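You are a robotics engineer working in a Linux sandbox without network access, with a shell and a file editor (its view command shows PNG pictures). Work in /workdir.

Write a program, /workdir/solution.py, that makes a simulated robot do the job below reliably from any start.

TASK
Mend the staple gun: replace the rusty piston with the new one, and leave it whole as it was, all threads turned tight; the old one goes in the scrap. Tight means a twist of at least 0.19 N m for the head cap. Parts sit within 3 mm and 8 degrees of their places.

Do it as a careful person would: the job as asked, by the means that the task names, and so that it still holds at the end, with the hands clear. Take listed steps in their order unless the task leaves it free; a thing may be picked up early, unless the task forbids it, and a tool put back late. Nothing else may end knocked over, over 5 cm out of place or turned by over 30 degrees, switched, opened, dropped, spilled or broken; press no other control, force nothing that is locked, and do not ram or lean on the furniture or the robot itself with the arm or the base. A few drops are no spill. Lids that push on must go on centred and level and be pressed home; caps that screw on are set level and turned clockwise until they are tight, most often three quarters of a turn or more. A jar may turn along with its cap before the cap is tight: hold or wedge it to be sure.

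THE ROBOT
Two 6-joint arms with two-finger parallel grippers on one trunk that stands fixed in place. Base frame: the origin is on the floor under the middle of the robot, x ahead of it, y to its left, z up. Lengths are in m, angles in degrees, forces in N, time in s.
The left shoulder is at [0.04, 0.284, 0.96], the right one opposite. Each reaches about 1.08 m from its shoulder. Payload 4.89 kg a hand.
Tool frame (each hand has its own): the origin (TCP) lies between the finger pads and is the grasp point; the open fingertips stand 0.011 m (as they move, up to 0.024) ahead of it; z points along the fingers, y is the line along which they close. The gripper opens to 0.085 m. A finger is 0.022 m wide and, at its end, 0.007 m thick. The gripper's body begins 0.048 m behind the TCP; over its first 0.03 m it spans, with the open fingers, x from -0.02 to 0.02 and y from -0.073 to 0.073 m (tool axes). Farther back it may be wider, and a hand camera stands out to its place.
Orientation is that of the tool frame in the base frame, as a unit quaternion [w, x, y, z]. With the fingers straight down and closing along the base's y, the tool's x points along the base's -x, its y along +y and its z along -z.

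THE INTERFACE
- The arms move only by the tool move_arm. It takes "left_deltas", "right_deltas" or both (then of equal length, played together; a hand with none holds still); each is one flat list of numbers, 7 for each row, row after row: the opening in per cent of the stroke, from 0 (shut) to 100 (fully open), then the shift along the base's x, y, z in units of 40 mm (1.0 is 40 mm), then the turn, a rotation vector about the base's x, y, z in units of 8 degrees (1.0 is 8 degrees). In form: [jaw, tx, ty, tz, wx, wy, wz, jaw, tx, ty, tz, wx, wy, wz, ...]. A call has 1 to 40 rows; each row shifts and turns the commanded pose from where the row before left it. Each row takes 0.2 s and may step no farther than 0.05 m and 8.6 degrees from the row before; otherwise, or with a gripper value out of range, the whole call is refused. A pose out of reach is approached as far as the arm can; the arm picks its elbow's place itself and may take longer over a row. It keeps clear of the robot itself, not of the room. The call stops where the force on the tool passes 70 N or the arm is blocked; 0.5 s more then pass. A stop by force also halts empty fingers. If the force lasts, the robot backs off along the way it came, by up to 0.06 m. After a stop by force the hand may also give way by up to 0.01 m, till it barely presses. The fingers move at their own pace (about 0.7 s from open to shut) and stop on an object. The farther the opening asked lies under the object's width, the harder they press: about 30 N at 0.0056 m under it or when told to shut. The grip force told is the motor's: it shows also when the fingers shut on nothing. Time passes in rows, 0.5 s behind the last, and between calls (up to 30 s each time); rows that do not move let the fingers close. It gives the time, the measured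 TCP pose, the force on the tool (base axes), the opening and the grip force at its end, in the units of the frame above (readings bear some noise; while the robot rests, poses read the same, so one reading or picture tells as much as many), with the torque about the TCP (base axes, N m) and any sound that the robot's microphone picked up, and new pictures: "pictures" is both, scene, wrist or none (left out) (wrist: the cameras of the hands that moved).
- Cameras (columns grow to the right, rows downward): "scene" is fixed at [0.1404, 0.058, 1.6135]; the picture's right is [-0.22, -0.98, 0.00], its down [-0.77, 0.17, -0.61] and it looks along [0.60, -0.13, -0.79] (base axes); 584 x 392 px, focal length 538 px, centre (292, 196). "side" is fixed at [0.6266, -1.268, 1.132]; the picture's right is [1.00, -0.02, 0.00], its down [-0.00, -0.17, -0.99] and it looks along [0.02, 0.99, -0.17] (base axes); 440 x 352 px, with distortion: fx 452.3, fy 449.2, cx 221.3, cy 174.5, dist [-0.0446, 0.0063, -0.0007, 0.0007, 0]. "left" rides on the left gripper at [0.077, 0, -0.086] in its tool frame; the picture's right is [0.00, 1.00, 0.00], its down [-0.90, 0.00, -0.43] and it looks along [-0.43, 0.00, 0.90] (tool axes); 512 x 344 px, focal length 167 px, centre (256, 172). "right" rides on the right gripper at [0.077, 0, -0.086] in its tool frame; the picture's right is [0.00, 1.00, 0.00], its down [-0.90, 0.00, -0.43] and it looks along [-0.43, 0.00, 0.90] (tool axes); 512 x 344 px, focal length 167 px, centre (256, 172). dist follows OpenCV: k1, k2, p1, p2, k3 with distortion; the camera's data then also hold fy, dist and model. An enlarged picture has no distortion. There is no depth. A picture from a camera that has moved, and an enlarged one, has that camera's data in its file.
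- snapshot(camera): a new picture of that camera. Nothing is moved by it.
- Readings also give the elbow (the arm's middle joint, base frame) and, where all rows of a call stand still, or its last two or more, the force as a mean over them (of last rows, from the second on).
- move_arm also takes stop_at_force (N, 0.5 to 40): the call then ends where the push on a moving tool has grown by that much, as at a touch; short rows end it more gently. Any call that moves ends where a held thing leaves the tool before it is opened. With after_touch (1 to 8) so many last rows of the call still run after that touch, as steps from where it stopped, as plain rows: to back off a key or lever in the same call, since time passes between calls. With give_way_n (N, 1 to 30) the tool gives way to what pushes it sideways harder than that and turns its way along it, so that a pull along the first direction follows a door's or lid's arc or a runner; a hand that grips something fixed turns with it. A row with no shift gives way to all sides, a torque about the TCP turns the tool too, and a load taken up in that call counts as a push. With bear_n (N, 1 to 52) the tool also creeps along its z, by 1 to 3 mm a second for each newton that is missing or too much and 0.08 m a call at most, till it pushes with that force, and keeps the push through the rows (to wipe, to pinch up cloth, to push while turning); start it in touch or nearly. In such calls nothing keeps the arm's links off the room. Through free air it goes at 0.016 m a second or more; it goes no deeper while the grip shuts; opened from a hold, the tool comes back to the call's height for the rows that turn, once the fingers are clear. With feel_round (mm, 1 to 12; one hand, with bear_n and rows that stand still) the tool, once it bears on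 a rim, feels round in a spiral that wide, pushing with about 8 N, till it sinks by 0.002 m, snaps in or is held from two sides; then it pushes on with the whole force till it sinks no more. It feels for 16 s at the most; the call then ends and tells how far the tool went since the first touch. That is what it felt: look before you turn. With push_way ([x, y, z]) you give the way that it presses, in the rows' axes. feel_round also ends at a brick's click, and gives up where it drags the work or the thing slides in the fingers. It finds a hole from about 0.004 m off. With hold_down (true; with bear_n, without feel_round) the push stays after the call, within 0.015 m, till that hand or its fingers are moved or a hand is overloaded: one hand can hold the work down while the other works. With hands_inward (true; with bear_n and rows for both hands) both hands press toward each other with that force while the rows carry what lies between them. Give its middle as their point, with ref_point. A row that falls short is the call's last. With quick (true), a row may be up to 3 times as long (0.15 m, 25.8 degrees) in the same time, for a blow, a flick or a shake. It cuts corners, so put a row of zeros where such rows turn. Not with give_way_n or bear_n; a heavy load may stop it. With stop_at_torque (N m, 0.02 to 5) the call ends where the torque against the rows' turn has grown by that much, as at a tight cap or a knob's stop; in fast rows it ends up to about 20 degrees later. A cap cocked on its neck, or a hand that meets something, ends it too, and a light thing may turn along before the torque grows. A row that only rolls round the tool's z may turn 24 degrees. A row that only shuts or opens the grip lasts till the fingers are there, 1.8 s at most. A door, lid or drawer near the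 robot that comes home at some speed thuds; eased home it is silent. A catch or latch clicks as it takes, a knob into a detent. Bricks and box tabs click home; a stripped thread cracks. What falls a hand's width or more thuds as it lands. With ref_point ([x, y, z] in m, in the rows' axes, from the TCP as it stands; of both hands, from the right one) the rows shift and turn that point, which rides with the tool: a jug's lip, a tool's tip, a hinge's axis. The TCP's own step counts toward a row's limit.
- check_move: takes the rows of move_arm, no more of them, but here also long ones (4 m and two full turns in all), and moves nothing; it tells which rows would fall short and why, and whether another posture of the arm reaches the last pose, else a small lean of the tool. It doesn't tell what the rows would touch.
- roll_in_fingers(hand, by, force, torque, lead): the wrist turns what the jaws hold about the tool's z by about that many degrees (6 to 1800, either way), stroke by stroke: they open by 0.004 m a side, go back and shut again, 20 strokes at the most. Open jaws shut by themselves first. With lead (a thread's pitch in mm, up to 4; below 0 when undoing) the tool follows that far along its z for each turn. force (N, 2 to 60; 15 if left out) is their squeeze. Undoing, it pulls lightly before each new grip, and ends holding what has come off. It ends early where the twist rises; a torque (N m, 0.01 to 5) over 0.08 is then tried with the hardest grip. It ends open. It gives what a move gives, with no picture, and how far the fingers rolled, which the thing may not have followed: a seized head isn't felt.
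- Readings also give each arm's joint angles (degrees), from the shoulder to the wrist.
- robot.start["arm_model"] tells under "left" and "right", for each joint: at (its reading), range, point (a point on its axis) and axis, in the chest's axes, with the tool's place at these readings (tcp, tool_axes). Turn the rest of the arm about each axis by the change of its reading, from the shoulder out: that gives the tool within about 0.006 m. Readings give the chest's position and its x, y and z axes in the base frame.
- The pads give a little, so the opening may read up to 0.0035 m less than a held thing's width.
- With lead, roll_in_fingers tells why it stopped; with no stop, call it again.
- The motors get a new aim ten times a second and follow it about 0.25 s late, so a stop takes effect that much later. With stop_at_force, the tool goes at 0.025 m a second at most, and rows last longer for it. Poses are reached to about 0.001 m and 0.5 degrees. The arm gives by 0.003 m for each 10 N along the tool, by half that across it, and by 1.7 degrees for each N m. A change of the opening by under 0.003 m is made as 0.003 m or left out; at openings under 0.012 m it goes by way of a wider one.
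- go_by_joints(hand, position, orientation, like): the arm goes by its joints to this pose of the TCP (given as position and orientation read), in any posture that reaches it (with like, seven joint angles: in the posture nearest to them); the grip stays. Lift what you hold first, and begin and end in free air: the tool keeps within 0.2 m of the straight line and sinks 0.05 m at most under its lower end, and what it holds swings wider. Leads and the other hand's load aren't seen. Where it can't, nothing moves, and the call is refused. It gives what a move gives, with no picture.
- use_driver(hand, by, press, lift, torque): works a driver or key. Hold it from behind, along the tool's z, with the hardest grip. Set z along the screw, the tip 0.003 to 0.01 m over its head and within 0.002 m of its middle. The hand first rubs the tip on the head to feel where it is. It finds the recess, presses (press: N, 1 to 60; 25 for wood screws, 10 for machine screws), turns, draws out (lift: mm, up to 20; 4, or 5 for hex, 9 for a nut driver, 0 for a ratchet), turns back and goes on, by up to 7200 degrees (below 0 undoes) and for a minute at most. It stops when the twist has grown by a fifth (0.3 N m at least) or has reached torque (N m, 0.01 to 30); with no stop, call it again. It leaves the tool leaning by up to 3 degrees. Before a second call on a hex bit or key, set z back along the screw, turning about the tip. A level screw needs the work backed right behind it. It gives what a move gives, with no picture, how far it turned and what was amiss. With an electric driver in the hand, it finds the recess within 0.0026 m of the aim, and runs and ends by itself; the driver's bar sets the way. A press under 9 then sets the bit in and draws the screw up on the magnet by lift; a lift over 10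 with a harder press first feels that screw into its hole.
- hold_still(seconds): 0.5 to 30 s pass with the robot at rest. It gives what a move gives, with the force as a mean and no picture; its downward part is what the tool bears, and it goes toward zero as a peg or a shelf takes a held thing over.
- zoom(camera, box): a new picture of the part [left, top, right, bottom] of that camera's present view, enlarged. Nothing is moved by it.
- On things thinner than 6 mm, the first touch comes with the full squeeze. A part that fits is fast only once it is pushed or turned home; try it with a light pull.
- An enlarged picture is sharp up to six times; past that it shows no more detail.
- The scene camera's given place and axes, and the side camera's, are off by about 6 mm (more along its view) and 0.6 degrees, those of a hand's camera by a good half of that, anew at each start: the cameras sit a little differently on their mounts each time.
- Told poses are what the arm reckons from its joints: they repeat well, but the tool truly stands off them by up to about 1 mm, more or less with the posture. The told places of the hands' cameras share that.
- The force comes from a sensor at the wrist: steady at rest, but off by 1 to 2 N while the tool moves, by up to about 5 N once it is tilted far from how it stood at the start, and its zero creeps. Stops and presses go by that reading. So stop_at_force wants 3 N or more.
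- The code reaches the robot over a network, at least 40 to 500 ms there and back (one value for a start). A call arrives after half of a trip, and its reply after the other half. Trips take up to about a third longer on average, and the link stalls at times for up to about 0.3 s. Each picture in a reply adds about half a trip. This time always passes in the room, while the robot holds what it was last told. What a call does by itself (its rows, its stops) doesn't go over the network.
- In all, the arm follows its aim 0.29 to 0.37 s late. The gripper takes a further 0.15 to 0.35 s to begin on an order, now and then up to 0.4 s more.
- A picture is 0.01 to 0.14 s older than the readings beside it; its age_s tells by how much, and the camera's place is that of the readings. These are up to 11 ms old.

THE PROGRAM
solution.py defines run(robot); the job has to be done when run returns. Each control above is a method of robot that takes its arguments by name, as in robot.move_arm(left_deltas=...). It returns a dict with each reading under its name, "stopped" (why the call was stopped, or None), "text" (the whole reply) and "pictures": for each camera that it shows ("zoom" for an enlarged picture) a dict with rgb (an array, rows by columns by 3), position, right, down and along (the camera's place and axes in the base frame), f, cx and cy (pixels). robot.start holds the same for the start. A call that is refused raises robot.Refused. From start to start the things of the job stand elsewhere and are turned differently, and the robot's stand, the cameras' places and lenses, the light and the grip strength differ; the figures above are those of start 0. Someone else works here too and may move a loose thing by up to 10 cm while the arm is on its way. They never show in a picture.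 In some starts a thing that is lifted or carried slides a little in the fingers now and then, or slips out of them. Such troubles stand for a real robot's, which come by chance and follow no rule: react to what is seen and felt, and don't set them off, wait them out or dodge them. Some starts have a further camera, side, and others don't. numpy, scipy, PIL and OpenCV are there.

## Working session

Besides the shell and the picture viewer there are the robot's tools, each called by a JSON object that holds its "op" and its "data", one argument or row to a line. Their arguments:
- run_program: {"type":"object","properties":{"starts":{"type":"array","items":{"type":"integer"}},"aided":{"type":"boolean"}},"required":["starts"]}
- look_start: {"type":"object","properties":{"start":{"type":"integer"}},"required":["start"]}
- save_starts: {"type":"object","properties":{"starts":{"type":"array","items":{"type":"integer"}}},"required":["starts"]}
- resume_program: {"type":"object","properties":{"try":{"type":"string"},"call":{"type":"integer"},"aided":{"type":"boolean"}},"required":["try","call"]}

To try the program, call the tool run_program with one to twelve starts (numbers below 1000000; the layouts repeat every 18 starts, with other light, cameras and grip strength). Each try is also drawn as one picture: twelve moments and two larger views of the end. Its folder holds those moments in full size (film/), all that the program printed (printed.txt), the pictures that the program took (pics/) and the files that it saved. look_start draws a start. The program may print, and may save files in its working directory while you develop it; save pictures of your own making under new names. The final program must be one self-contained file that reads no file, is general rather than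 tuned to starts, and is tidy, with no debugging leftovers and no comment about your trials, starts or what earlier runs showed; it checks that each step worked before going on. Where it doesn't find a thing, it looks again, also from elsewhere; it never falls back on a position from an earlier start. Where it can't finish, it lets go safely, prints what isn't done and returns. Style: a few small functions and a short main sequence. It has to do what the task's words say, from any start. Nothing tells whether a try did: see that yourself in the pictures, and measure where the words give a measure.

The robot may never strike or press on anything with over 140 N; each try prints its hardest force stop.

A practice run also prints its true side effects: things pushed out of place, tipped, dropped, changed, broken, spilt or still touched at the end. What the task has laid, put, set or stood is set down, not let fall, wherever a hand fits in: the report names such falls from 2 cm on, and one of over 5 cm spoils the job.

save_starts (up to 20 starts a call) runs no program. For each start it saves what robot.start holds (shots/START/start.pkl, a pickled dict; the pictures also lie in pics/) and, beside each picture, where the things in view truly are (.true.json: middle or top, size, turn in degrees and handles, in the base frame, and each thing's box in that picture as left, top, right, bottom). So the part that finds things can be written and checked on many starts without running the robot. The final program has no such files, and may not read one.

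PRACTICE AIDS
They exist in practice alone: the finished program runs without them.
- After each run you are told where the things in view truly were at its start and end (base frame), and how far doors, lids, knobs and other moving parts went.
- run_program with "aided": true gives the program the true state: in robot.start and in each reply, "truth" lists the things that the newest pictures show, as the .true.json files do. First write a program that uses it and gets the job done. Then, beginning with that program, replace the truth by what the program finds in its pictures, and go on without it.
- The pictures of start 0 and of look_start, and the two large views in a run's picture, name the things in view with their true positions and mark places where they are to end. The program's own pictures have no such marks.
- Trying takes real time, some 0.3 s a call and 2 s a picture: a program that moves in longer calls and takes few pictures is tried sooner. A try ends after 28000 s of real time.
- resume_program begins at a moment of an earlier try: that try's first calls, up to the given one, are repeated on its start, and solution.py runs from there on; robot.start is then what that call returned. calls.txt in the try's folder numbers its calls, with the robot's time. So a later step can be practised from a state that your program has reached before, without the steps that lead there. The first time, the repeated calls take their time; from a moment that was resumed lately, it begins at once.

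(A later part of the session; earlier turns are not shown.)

View /workdir/runs/027_start1010/film.png

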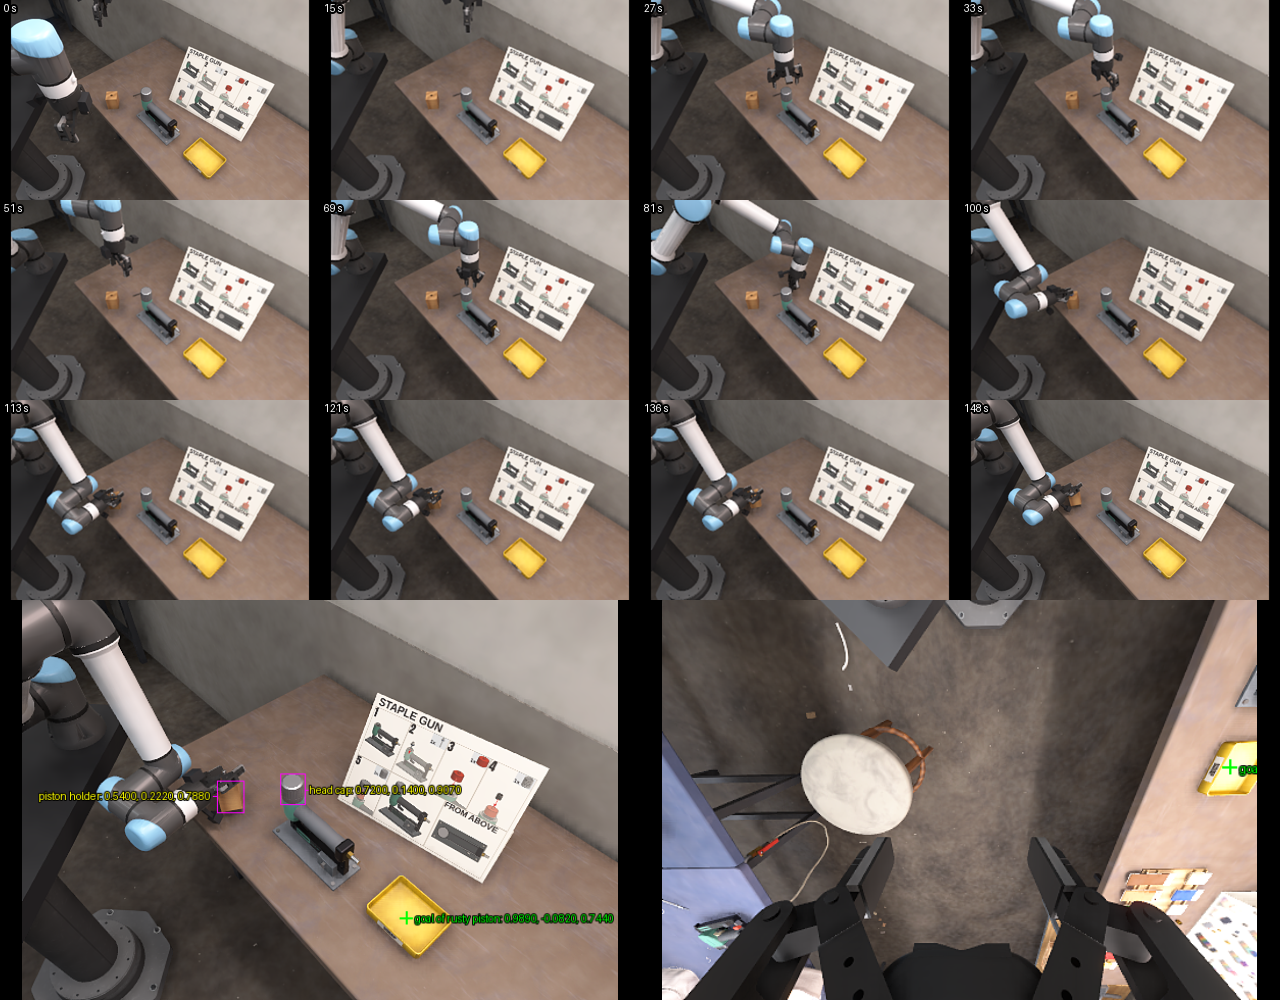

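```bash
cd /workdir && ls && cat mk && wc -l dev/*.py && cat dev/core.py
```

```text
dev
dev_v1
mk
mont.py
pics
runs
shots
solution.py
start0
#!/bin/sh
cd /workdir; cat dev/core.py dev/vis.py dev/shapes.py dev/job.py > dev/final.py
if [ "$1" = final ]; then cp dev/final.py solution.py; else cat dev/final.py dev/dbg.py > solution.py; fi
python3 -m pyflakes dev/final.py 2>/dev/null; python3 -c "import ast;ast.parse(open('solution.py').read())"
    64 dev/collect.py
   295 dev/core.py
    96 dev/core0.py
    17 dev/data.py
   144 dev/dbg.py
    33 dev/e.py
     4 dev/ed.py
     9 dev/faults.py
  1327 dev/final.py
   755 dev/job.py
    41 dev/lib0.py
    39 dev/off.py
    59 dev/shapes.py
   218 dev/vis.py
    48 dev/vis0.py
   174 dev/vis1.py
  3323 total
"""Mend the staple gun: swap its rusty piston for the new one and close it again.

The arm nearer to the gun calibrates its hand camera on the head cap and measures everything
with it. Things are found by fitting small point models to colour and edge maps. Lengths are in
metres and angles in degrees; a pose is a 4 x 4 matrix in the base frame.
"""
from collections import namedtuple
from itertools import chain

import cv2
import numpy as np
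from numpy.linalg import inv
from scipy import ndimage, optimize
from scipy.spatial.transform import Rotation

X, Y, UP = np.eye(3)
TABLE = 0.74
STROKE, FINGERTIP = 0.085, 0.0235
UPPER_ARM, FOREARM, WRIST_OFFSET, WRIST_LINK, TOOL = 0.425, 0.392, 0.134, 0.100, 0.242
CAMERA_AXES = np.array([[0, 1, 0], [-0.903, 0, -0.43], [-0.43, 0, 0.903]]).T


class Trouble(Exception):
    """A step did not work."""


# ---------------------------------------------------------------- geometry

def unit(v):
    return v / np.linalg.norm(v, axis=-1, keepdims=True)


def heading(degrees):
    a = np.radians(degrees)
    return np.stack([np.cos(a), np.sin(a), np.zeros_like(a)], -1)


def turn(axis, degrees):
    return Rotation.from_rotvec(np.multiply.outer(degrees, axis), degrees=True).as_matrix()


def frame(origin, axes=np.eye(3)):
    origin, axes = np.asarray(origin, float), np.asarray(axes, float)
    pose = np.zeros(np.broadcast_shapes(origin.shape[:-1], axes.shape[:-2]) + (4, 4))
    pose[..., :3, :3], pose[..., :3, 3], pose[..., 3, 3] = axes, origin, 1
    return pose


def place(pose):
    return pose[..., :3, 3]


def shifted(pose, shift):
    return frame(place(pose) + shift, pose[..., :3, :3])


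def swivelled(pose, degrees):
    """The pose turned about the vertical through its own origin."""
    return frame(place(pose), turn(UP, degrees) @ pose[..., :3, :3])


def tilt(pose):
    """How far the pose's z axis is from pointing straight down."""
    return np.degrees(np.arccos(np.clip(-pose[..., 2, 2], -1, 1)))


def apart(a, b):
    return np.linalg.norm(place(a) - place(b), axis=-1)


def carry(poses, points):
    return points @ np.swapaxes(poses[..., :3, :3], -1, -2) + place(poses)[..., None, :]


def combined(first, *others):
    """Each of the first poses, moved on by each of the others in turn."""
    return combined((first[:, None] @ others[0]).reshape(-1, 4, 4), *others[1:]) if others else first


def lattice(*ticks):
    return np.stack(np.meshgrid(*ticks, indexing="ij"), -1).reshape(-1, len(ticks)).astype(float)


def ticks(half, step):
    return np.arange(-round(half / step), round(half / step) + 1) * step if half else [0.0]


def square(half, step):
    return lattice(ticks(half, step), ticks(half, step), 0)


def circle(radius, z, count=12):
    return radius * heading(np.arange(count) * 360 / count) + z * UP


DOWNWARD = turn(X, 180)
ALL_ROUND = np.arange(0, 360, 15)
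TURNS, ROLLS = (frame([0, 0, 0], turn(UP, degrees)) for degrees in (ALL_ROUND, [0, -14, 14]))


# ---------------------------------------------------------------- an arm

# What a hand holds: the grip is the tool's pose in the part's frame, the width that of the jaws.
Held = namedtuple("Held", "name grip width")


class Arm:
    """One arm. A pose's spin is the angle of the last joint, which cannot pass 175 degrees."""

    def __init__(self, robot, name):
        self.robot, self.name = robot, name
        self.side = 1 if name == "right" else -1
        self.base = np.add(robot.start["chest position"], robot.start["arm_model"][name]["point"][0])
        self.read(robot.start)
        self.aim, self.jaw, self.held = self.pose, STROKE, None
        self.mount, self.tint = np.zeros(6), USUAL_TINT

    def read(self, reply):
        w, x, y, z = reply[self.name + "_orientation"]
        self.pose = frame(reply[self.name + "_position"], Rotation.from_quat([x, y, z, w]).as_matrix())
        self.width, self.twist = reply[self.name + "_gripper_width"], reply[self.name + "_moment"][2]
        self.reply = reply

    def wrist(self, point, along):
        """The wrist's centre, the normal of the arm's plane and the direction of the wrist's link."""
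        centre = point - TOOL * along - self.base
        radius = np.maximum(np.hypot(centre[..., 0], centre[..., 1]), WRIST_OFFSET)
        swing = np.arctan2(centre[..., 1], centre[..., 0]) - self.side * np.arcsin(WRIST_OFFSET / radius)
        across = heading(np.degrees(swing) + 90)
        return centre + self.base, across, unit(np.cross(along, across))

    def pose_at(self, point, spin=0.0, along=-UP):
        point, along = np.broadcast_arrays(np.asarray(point, float), along)
        link = self.wrist(point, along)[2]
        a = np.radians(spin)[..., None]
        x = -link * np.cos(a) - np.cross(along, link) * np.sin(a)
        return frame(point, np.stack([x, np.cross(along, x), np.broadcast_to(along, x.shape)], -1))

    def spin(self, pose):
        link = self.wrist(place(pose), pose[..., :3, 2])[2]
        return np.degrees(np.arctan2((link * pose[..., :3, 1]).sum(-1), -(link * pose[..., :3, 0]).sum(-1)))

    def line(self, start, end, step=0.04, roll=20.0):
        """Poses on a straight way, with the spin kept inside its range."""
        spins = self.spin(start), self.spin(end)
        lean = np.degrees(np.arccos(np.clip(start[:3, 2] @ end[:3, 2], -1, 1)))
        angle = roll if lean < 0.01 and apart(start, end) < 0.002 else min(roll, 8.0)
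        count = 1 + int(max(apart(start, end) / step, (lean + abs(spins[1] - spins[0])) / angle))
        while True:
            weights = np.linspace([1, 0], [0, 1], count + 1)
            poses = self.pose_at(weights @ [place(start), place(end)], weights @ spins,
                                 unit(weights @ [start[:3, 2], end[:3, 2]]))
            if np.linalg.norm(turns_between(poses), axis=1).max() <= angle:
                return poses[1:]
            count += 1

    def follow(self, poses, **options):
        """Go through the poses; False if the call was stopped on the way."""
        for first in range(0, len(poses), 40):
            path = np.concatenate([[self.aim], poses[first:first + 40]])
            rows = np.c_[np.full(len(path) - 1, 100 * self.jaw / STROKE), np.diff(place(path), axis=0) / 0.04,
                         turns_between(path) / 8]
            self.read(self.robot.move_arm(**{self.name + "_deltas": rows.ravel().tolist()}, **options))
            self.aim = self.pose if self.reply["stopped"] else path[-1]
            if self.held and self.width < max(0.6 * self.held.width, self.held.width - 0.005):
                name, self.held = self.held.name, None
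                raise Trouble(f"the {name} slipped out of the fingers")
            if self.reply["stopped"]:
                return False
        return True

    def glide(self, *poses):
        """Go through free air, and trim off what the arm's aim has drifted."""
        corners = [self.aim, *poses]
        if not self.follow(np.concatenate([self.line(a, b) for a, b in zip(corners, poses)])):
            raise Trouble(f"the {self.name} arm was stopped: {self.reply['stopped']}")
        if apart(self.aim, self.pose) > 0.002:
            self.aim = self.pose
            self.follow(self.line(self.aim, poses[-1]))
        if apart(self.pose, poses[-1]) > 0.005:
            self.aim = self.pose
            raise Trouble(f"the {self.name} arm fell short")
        self.aim = shifted(self.aim, 0.4 * (place(self.pose) - place(self.aim)))

    def touches(self, pose, step=0.0015, force=4.0):
        """Feel the way to the pose; True if something was met first."""
        way = unit(place(pose) - place(self.aim))
        if self.follow(self.line(self.aim, pose, step), stop_at_force=force):
            return False
        self.aim = shifted(pose, way * (way @ (place(self.pose) - place(pose))))
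        return True

    def set_jaw(self, opening):
        if opening != self.jaw:
            self.jaw = opening
            self.follow(np.array([self.aim] * 2))

    def camera(self, pose):
        return pose @ frame([0.077, 0, -0.086], CAMERA_AXES) @ mounting(self.mount)

    def look(self, point, half):
        """An enlarged picture from the hand camera, of what lies within half of the point."""
        local = carry(inv(self.camera(self.pose)), point[None])[0]
        box = HALF_PICTURE * np.clip(FOCAL * half / abs(local[2]) / HALF_PICTURE[1], 1 / 6, 1)
        middle = np.clip(HALF_PICTURE + FOCAL * local[:2] / local[2], box, 2 * HALF_PICTURE - box)
        reply = self.robot.zoom(camera=self.name, box=np.r_[middle - box, middle + box].tolist())
        return View(reply["pictures"]["zoom"], self.mount, self.tint)


def turns_between(poses):
    axes = poses[:, :3, :3]
    return Rotation.from_matrix(axes[1:] @ axes[:-1].transpose(0, 2, 1)).as_rotvec(degrees=True)


# ---------------------------------------------------------------- keeping clear

# Boxes, as lowest and highest corner, round each thing in its own frame.
SOLIDS = {
    "stand": [((-0.2, -0.62, -0.2), (0.165, 0.62, 0))],
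    "gun": [((-0.04, -0.044, 0), (0.187, 0.044, 0.005)), ((-0.028, -0.028, 0), (0.215, 0.028, 0.135)),
            ((-0.022, -0.022, 0), (0.022, 0.022, 0.144))],
    "leaflet": [((-0.215, 0.507 * z - 0.07, z), (0.215, 0.13, z + 0.034)) for z in np.arange(8) * 0.034],
    "tray": [((x - dx, y - dy, 0), (x + dx, y + dy, 0.03)) for x, y, dx, dy in
             ((-0.074, 0, 0.004, 0.06), (0.074, 0, 0.004, 0.06), (0, -0.059, 0.075, 0.004), (0, 0.059, 0.075, 0.004))],
    "holder": [((-0.029, -0.029, 0), (0.029, 0.029, 0.078))],
    "cap": [((-0.026, -0.026, -0.025), (0.026, 0.026, 0.025))],
    "valve": [((-0.017, -0.017, -0.026), (0.017, 0.017, 0.01))],
    "spring": [((-0.008, -0.008, -0.008), (0.008, 0.008, 0.008))],
    "new piston": [((-0.014, -0.014, -0.02), (0.014, 0.014, 0.004)), ((-0.004, -0.004, 0), (0.004, 0.004, 0.078))],
}
SOLIDS["rusty piston"] = SOLIDS["new piston"]
LEAST_ROOM = 0.003
HAND = np.array([[0, 0, -0.068, 0.02], [0, 0, -0.11, 0.04], [0, 0, -0.15, 0.042], [0, 0, -0.19, 0.045],
                 [0, 0, -TOOL, 0.06], [0.081, 0, -0.1, 0.025], [0.05, 0, -0.11, 0.025], [-0.044, 0, -0.1, 0.025]])


def hand_balls(opening):
    """Rows of x, y, z and radius that cover the hand in its own frame."""
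    tip = np.interp(opening, [0.03, 0.051, STROKE], [FINGERTIP, 0.021, 0.011])
    behind = np.array([0, 0.012, 0.024, 0.035, 0.045, 0.058, 0.07, 0.085, 0.1])
    outer = np.interp(behind, [0, 0.015, 0.035, 0.045, 0.085], [*np.add(opening / 2, [0.007, 0.013, 0.016, 0.03]), 0.07])
    fingers = np.c_[np.interp(behind, [0.035, 0.08], [0.011, 0.02]), outer, tip - behind, 0 * behind]
    return np.concatenate([HAND, *(fingers * signs for signs in lattice([-1, 0, 1], [-1, 1], 1, 1))])


def load_balls(held):
    points = [lattice(*np.linspace(low, high, 3).T) for low, high in SOLIDS[held.name]]
    points = carry(inv(held.grip), np.concatenate(points))
    return np.c_[points, np.full(len(points), 0.001)]


def gaps(points, things):
    """Distances of the points from the nearest of the things."""
    least = np.full(points.shape[:-1], np.inf)
    for name, pose in things.items():
        local = (points - place(pose)) @ pose[:3, :3]
        for low, high in SOLIDS[name]:
            beyond = local - np.clip(local, low, high)
            least = np.minimum(least, np.einsum("...i,...i", beyond, beyond))
    return np.sqrt(least)


def room(arm, poses, things, opening, held=None):
    """How much room the arm has at each pose: to the things, the table and the ends of its reach."""
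    balls = np.r_[hand_balls(opening), load_balls(held)] if held else hand_balls(opening)
    centre, across, link = arm.wrist(place(poses), poses[..., :3, 2])
    knuckle = centre - WRIST_LINK * link
    forearm = knuckle - arm.side * WRIST_OFFSET * across
    points = np.concatenate([carry(poses, balls[:, :3]), np.stack([knuckle, (knuckle + forearm) / 2, forearm], -2)], -2)
    radii = np.r_[balls[:, 3], [0.06] * 3]
    over_table = np.where((radii > 0) | (points[..., 2] < TABLE), points[..., 2] - TABLE, np.inf)
    free = (np.minimum(gaps(points, things), over_table) - radii).min(-1)
    reach = np.linalg.norm(forearm - arm.base, axis=-1)
    return np.min([free, UPPER_ARM + FOREARM - 0.01 - reach, reach - 0.15, (172 - abs(arm.spin(poses))) / 200], 0)


def headroom(arm, poses, things, opening):
    """The room at each pose and on the way straight down to it."""
    return np.min([room(arm, shifted(poses, height * UP), things, opening) for height in (0, 0.03, 0.06, 0.1)], 0)


def travel(arm, goal, things):
    """Rise, cross as low as is clear, if need be by way of a point nearer the shoulder, and come straight down."""
    def clear(poses):
        return room(arm, poses, things, arm.jaw, arm.held).min() > margin

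    outward = unit(((place(arm.aim) + place(goal)) / 2 - arm.base) * [1, 1, 0])
    hub = arm.pose_at(arm.base + 0.5 * outward + 0.2 * UP, (arm.spin(arm.aim) + arm.spin(goal)) / 2)
    rises = lattice(*[np.r_[0:0.12:0.015, 0.12:0.42:0.03]] * 2)
    for margin, detour in ((0.01, []), (0.01, [hub]), (LEAST_ROOM, [])):
        for lift, drop in rises[np.argsort(rises.sum(1), kind="stable")]:
            corners = np.array([shifted(arm.aim, lift * UP), *detour, shifted(goal, drop * UP)])
            if clear(corners) and all(clear(arm.line(a, b, 0.015, 8.0)) for a, b in zip(corners, corners[1:])):
                return arm.glide(*corners, goal)
    raise Trouble(f"there is no clear way for the {arm.name} arm")
```

```bash
cd /workdir && cat dev/vis.py dev/shapes.py
```

```text
# ---------------------------------------------------------------- seeing

# Ranges of log red/green, log green/blue and log brightness, all against the table's.
COLOURS = {
    "table": ((-0.005, 0.04), (-0.03, 0.03), (-0.1, 0.3)),
    "grey": ((-0.22, -0.14), (-0.17, -0.1), (-0.7, 9)),
    "metal": ((-0.25, -0.1), (-0.2, -0.06), (-0.5, 9)),
    "paper": ((-0.17, -0.1), (-0.09, -0.02), (0.3, 9)),
    "yellow": ((-0.15, 0.12), (0.45, 9), (-0.3, 9)),
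    "wood": ((-0.02, 0.2), (0.15, 0.35), (0.1, 9)),
    "green": ((-9, -0.36), (-0.08, 0.1), (-1.0, 9)),
    "blue": ((-9, -0.3), (-9, -0.28), (-1.2, 9)),
    "red": ((0.4, 9), (-0.1, 0.25), (-1.2, 9)),
    "rust": ((0.25, 0.55), (0.3, 0.7), (-1.6, 0.2)),
    "dark": ((-9, 9), (-9, 9), (-9, -0.6)),
}
USUAL_TINT = (0.19, 0.11)
FOCAL, HALF_PICTURE = 166.8, np.array([256, 172])


class View:
    """A picture, its camera, and maps of how well each pixel fits a colour, an edge or a change."""

    def __init__(self, picture, mount=np.zeros(6), tint=USUAL_TINT):
        self.focal, self.centre = picture["f"], np.array([picture["cx"], picture["cy"]])
        self.told = frame(picture["position"], np.stack([picture[k] for k in ("right", "down", "along")], 1))
        self.log = np.log(cv2.GaussianBlur(picture["rgb"].astype(np.float32), (0, 0), 0.8) + 8)
        self.earlier = self
        self.adjust(mount, tint)

    def adjust(self, mount, tint):
        self.camera = self.told @ mounting(mount)
        chroma = self.log[..., :2] - self.log[..., 1:] - np.float32(tint)
        on_table = self.log[..., 1][np.linalg.norm(chroma, axis=2) < 0.04]
        self.light = self.log[..., 1] - np.float32(np.median(on_table) if on_table.size > 2000 else 4.7)
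        self.colour, self.maps = np.dstack([chroma, self.light]), {}

    def map(self, kind):
        if kind not in self.maps:
            self.maps[kind] = self.likeness(kind) if kind in COLOURS else getattr(self, kind)()
        return self.maps[kind]

    def likeness(self, colour):
        miss = self.colour - np.clip(self.colour, *np.float32(COLOURS[colour]).T)
        return np.exp(-((miss / np.float32([0.05, 0.05, 0.12])) ** 2).sum(2) / 2)

    def edge(self, spread=0.3):
        """Each pixel's edge as a vector: as long as the edge is clear, at twice the edge's angle."""
        down, right = (ndimage.gaussian_filter(self.log, (1.2, 1.2, 0), order) for order in ((1, 0, 0), (0, 1, 0)))
        doubled = np.dstack([(down ** 2 - right ** 2).mean(2), -2 * (down * right).mean(2)])
        doubled = cv2.GaussianBlur(doubled, (0, 0), spread)
        slope = np.sqrt(np.linalg.norm(doubled, axis=2, keepdims=True)) + 1e-6
        return doubled / (slope * (slope + 0.012))

    def grain(self):
        return self.edge(spread=2.5)

    def ridge(self):
        return np.tanh(3 * (self.light - cv2.GaussianBlur(self.light, (0, 0), 6)))

    def change(self):
        """How far the picture differs from an earlier one from the same place."""
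        limits = (spread(self.earlier.colour, np.ones((3, 3))) for spread in (cv2.erode, cv2.dilate))
        miss = self.colour - np.clip(self.colour, *limits)
        return np.tanh(np.linalg.norm(miss / np.float32([0.08, 0.08, 0.3]), axis=2))

    def project(self, points):
        local = (points - place(self.camera)) @ self.camera[:3, :3]
        return self.centre - 0.5 + self.focal * local[..., :2] / np.maximum(local[..., 2:], 1e-3)

    def sample(self, image, points):
        """The image's values where the points appear; zero outside the picture."""
        pixels = self.project(points).reshape(-1, 2).astype(np.float32)
        padded = np.pad(pixels, ((0, -len(pixels) % 2048), (0, 0))).reshape(-1, 2048, 2)
        values = cv2.remap(image, padded, None, cv2.INTER_LINEAR).reshape(-1, *image.shape[2:])
        return values[:len(pixels)].reshape(points.shape[:-1] + image.shape[2:])

    def fit(self, kind, points, poses):
        """The map's mean at the points. Edges are given as lines of points, and must run along them."""
        placed = carry(poses, points.reshape(-1, 3))
        if kind not in ("edge", "grain"):
            return self.sample(self.map(kind), placed).mean(-1)
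        lines = placed.reshape(poses.shape[:-2] + points.shape)
        u, v = np.moveaxis(unit(np.gradient(self.project(lines), axis=-2) + 1e-9), -1, 0)
        edges = self.sample(self.map(kind), lines)
        return (edges[..., 0] * (u * u - v * v) + edges[..., 1] * 2 * u * v).reshape(poses.shape[:-2] + (-1,)).mean(-1)


def mounting(mount):
    return frame(mount[:3], Rotation.from_rotvec(mount[3:]).as_matrix())


def towards(poses, eye):
    return np.einsum("...i,...ij", eye - place(poses), poses[..., :3, :3])


def fixed(poses, eye):
    return poses, 1.0


def side(poses, eye):
    """Round things, turned about their axis till their x axis faces the eye."""
    across = unit(np.cross(poses[..., :3, 2], eye - place(poses)) + 1e-9)
    return frame(place(poses), np.stack([np.cross(across, poses[..., :3, 2]), across, poses[..., :3, 2]], -1)), 1.0


def head(poses, eye):
    """Round things, as far as their upper end is turned to the eye."""
    return side(poses, eye)[0], np.clip(-3 * unit(towards(poses, eye))[..., 2], 0, 1)


def foot(poses, eye):
    return side(poses, eye)[0], np.clip(3 * unit(towards(poses, eye))[..., 2] - 0.5, 0, 1)


def flank(poses, eye):
    """Round things, as far as neither end is turned to the eye."""
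    return side(poses, eye)[0], 1 - head(poses, eye)[1] - foot(poses, eye)[1]


def corner(poses, eye):
    """Flat things, mirrored till their x and y axes are on the side of the eye."""
    signs = np.where([True, True, False], np.sign(towards(poses, eye)), 1)
    return frame(place(poses), poses[..., :3, :3] * signs[..., None, :]), 1.0


# A shape is a list of cues: points that should, or with a negative weight should not, fall on a map.
# A cue's aspect gives the poses in which the eye sees those points, and how much of them it sees.
Cue = namedtuple("Cue", "kind weight points aspect", defaults=[fixed])


def match(views, shape, poses):
    """How well the shape fits the views at each of the poses."""
    total = 0.0
    for view in views:
        seen = {aspect: aspect(poses, place(view.camera)) for aspect in {cue.aspect for cue in shape}}
        for kind, weight, points, aspect in shape:
            turned, share = seen[aspect]
            total = total + (weight * share * view.fit(kind, points, turned) if np.any(share) else 0.0)
    return total / len(views)


def refine(views, shape, pose, spans, steps, pivot=None):
    """The best-fitting pose within the spans of shift and turn in the pivot's frame, and its score."""
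    pivot, steps = frame(place(pose)) if pivot is None else pivot, np.where(spans, steps, 0.0)
    moves = lattice(*map(ticks, spans, steps))
    for _ in range(12):
        turns = Rotation.from_rotvec(moves[:, 3:], degrees=True).as_matrix()
        tries = pivot @ frame(moves[:, :3], turns) @ (inv(pivot) @ pose)
        scores = match(views, shape, tries)
        pose, steps = tries[scores.argmax()], steps * 0.7
        moves = lattice(*map(ticks, steps, steps))
    return pose, scores.max()


def candidates(views, shape, centre, half, step, headings=(0.0,), count=4):
    """Poses of the shape on the level round the centre, with their scores, best first."""
    spots = shifted(centre, square(half, step))
    spots = spots[np.argsort(-match(views, shape[:1], spots))[:30000 // len(headings)]]
    tries = swivelled(spots[:, None], np.array(headings)).reshape(-1, 4, 4)
    scores, swing = match(views, shape, tries), headings[-1] / len(headings)
    found = []
    while len(found) < count and len(tries):
        best = tries[scores.argmax()]
        found.append(refine(views, shape, best, [step, step, 0, 0, 0, swing], [step / 2] * 5 + [swing / 2]))
        others = apart(tries, best) > max(0.02, 4 * step)
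        tries, scores = tries[others], scores[others]
    return sorted(found, key=lambda pair: -pair[1])


def outline(half_x, half_y, z, middle=0.0, count=7):
    along = np.linspace(-0.85, 0.85, count)
    return np.r_[lattice(along, [-1, 1], 0), lattice([-1, 1], along, 0)] * [half_x, half_y, 0] + [middle, 0, z]


def arcs(radius, *heights, half=70, count=13):
    """Lines round the side of a round thing that faces along its x axis."""
    return np.array([radius * heading(np.linspace(-half, half, count)) + z * UP for z in heights])


def rings(radius, *heights):
    return arcs(radius, *heights, half=175, count=36)


def rods(radius, angles, start, end, count=8):
    """Lines along a round thing, so many degrees round from its x axis."""
    return radius * heading(np.array(angles, float))[:, None] + lattice(0, 0, np.linspace(start, end, count))


def sheet_points(across, up):
    """Points of the leaflet's leaning face; its origin lies on the table under the face's middle."""
    return lattice(across, up) @ np.array([[1, 0, 0], [0, 0.452, 0.892]]) - [0, 0.067, 0]


# The gun's origin lies on the table under its head, with x along the handle.
GUN = [Cue("green", 0.6, np.r_[circle(0.018, 0.08, 6), circle(0.018, 0.11, 6)]),
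       Cue("green", -0.6, circle(0.06, 0.1)),
       Cue("grey", 0.25, circle(0.015, 0.192, 6)),
       Cue("grey", 0.25, lattice(np.linspace(0.05, 0.15, 5), [-0.012, 0.012], 0.115)),
       Cue("grey", 0.3, outline(0.109, 0.039, 0.008, 0.0735)),
       Cue("grey", -0.3, outline(0.119, 0.049, 0.004, 0.0735))]
TRAY = [Cue("yellow", 0.3, outline(0.05, 0.035, 0.006, count=3)),
        Cue("yellow", 0.7, outline(0.071, 0.056, 0.027)),
        Cue("yellow", -0.7, outline(0.08, 0.065, 0.03))]
HOLDER = [Cue("wood", 0.4, circle(0.016, 0.078, 8)),
          Cue("wood", 0.4, outline(0.025, 0.025, 0.078, count=4)),
          Cue("wood", -0.5, outline(0.032, 0.032, 0.078, count=4)),
          Cue("dark", 0.3, circle(0.002, 0.078, 4))]
HOLE = [Cue("dark", 0.5, circle(0.005, 0.078, 24)),
        Cue("wood", 0.2, circle(0.008, 0.078, 24)),
        Cue("edge", 0.3, rings(0.0065, 0.078))]
LEAFLET = [Cue("paper", 0.3, sheet_points(np.linspace(-0.04, 0.04, 5), np.linspace(0.11, 0.19, 5))),
           Cue("paper", 0.4, sheet_points(np.linspace(-0.2, 0.2, 15), [0.007, 0.025])),
           Cue("paper", -0.4, sheet_points(np.linspace(-0.2, 0.2, 15), [-0.009])),
           Cue("paper", 0.3, sheet_points([-0.203, 0.203], np.linspace(0.02, 0.28, 8))),
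           Cue("paper", -0.3, sheet_points([-0.22, 0.22], np.linspace(0.02, 0.28, 8)))]

# A part's z axis points down when it is in the gun. Its origin lies in its middle, but a
# piston's in its disc, with x across the width of its blade.
CAP = [Cue("grey", 0.1, circle(0.015, 0.0, 6)),
       Cue("edge", 0.55, rings(0.020, -0.025), head),
       Cue("edge", 0.35, rings(0.02454, -0.0229), head),
       Cue("edge", 0.9, np.r_[rings(0.0205, 0.025), rings(0.026, 0.025)], foot),
       Cue("edge", 0.3, rods(0.0257, [-84, 84], -0.019, 0.021), flank),
       Cue("edge", 0.4, np.r_[arcs(0.0245, -0.0229), arcs(0.026, 0.025)], flank),
       Cue("grain", 0.4, rods(0.025, range(-50, 51, 9), -0.019, -0.012, 2), flank),
       Cue("grain", -0.2, rods(0.025, range(-50, 51, 9), 0.013, 0.021, 2), flank)]
VALVE = [Cue("red", 0.3, arcs(0.016, -0.007, 0.0, 0.006, half=55, count=5), side),
         Cue("edge", 0.3, arcs(0.0169, 0.01), head),
         Cue("edge", 0.3, arcs(0.017, -0.009, half=145, count=31), head),
         Cue("edge", 0.1, arcs(0.016, -0.01), head),
         Cue("edge", 0.3, arcs(0.017, -0.009), foot),
         Cue("edge", 0.4, rings(0.0169, 0.01), foot),
         Cue("edge", 0.3, arcs(0.0168, -0.0095, 0.01), flank),
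         Cue("edge", 0.25, rods(0.017, [-86, 86], -0.007, 0.007), flank),
         Cue("red", 0.15, lattice(0.002, [-0.0015, 0.0015], [-0.013, -0.015]), flank)]
COILS = arcs(0.0075, *np.linspace(-0.007, 0.007, 15), half=55, count=5)
SPRING = [Cue("metal", 0.3, COILS, side),
          Cue("grain", 0.5, COILS, side),
          Cue("metal", 0.3, rings(0.0072, -0.008), head),
          Cue("metal", 0.3, rings(0.0072, 0.008), foot),
          Cue("grain", 0.3, arcs(0.0075, -0.006, -0.003, 0, 0.003, 0.006, half=80, count=9), flank),
          Cue("metal", -0.4, rods(0.0105, [-90, 90], -0.008, 0.008), side),
          Cue("metal", -0.3, arcs(0.005, -0.0105, 0.0105), flank)]
NEW_LYING = [Cue("blue", 0.45, arcs(0.0135, -0.0006, 0.0006), side),
             Cue("ridge", 0.15, lattice(0.003, 0, np.linspace(0.012, 0.074, 16))),
             Cue("edge", 0.3, rods(0.00115, [-90, 90], 0.012, 0.074, 12) + 0.003 * X),
             Cue("metal", 0.1, arcs(0.007, -0.01, -0.016, count=3), side)]
RUSTY_LYING = [Cue("rust", 0.3, arcs(0.0125, -0.003, 0.003, count=7), side),
               Cue("rust", 0.2, arcs(0.006, -0.008, -0.013, -0.018, count=5), side),
               Cue("rust", 0.3, lattice(0, 0, np.linspace(0.012, 0.074, 16))),
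               Cue("edge", 0.2, arcs(0.0137, -0.0012, 0.0012), side),
               Cue("rust", -0.3, rods(0.007, [-90, 90], 0.02, 0.074), side)]
FACE = np.r_[circle(0.003, -0.02, 6), circle(0.0105, -0.004)]
RIMS = [Cue("edge", 0.3, rings(0.0056, -0.02)),
        Cue("edge", 0.1, rings(0.007, -0.0186)),
        Cue("edge", 0.15, rings(0.0133, -0.004))]
NEW_UPRIGHT = [Cue("metal", 0.45, FACE), Cue("rust", -0.3, FACE), Cue("dark", -0.8, FACE[:6]), *RIMS]
RUSTY_UPRIGHT = [Cue("rust", 0.45, FACE), Cue("metal", -0.3, FACE), *RIMS]
TIP = [Cue("edge", 0.25, np.linspace([-0.003, 0.00115, 0.078], [0.003, 0.00115, 0.078], 15)[None], corner)]
PISTON_EDGES = [Cue("edge", 0.3, rings(0.0056, -0.02), head),
                Cue("edge", 0.2, rings(0.007, -0.0186), head),
                Cue("edge", 0.5, arcs(0.0131, 0.004), flank),
                Cue("edge", 0.3, arcs(0.0131, -0.004), side),
                Cue("edge", 0.4, rods(0.00416, [-16, 164], 0.045, 0.077, 14), corner),
                Cue("edge", 0.1, np.linspace([0.004, -0.0008, 0.078], [0.004, 0.0008, 0.078], 3)[None], corner),
                Cue("edge", -0.2, rods(0.00416, [-16, 164], 0.081, 0.086, 4), corner), *TIP]
NEW_HELD = [Cue("blue", 0.3, arcs(0.0137, 0.0), side), *PISTON_EDGES]
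RUSTY_HELD = [Cue("rust", 0.3, arcs(0.007, -0.018, -0.012), side), *PISTON_EDGES]


def glimpse(colour, radius):
    """A small thing in a wide picture: a patch of its colour that was not there before."""
    patch = np.r_[circle(0, 0, 1), circle(radius, 0, 6)]
    return [Cue("change", 0.7, patch), Cue(colour, 0.5, patch), Cue("change", -0.4, circle(2 * radius + 0.012, 0))]
```

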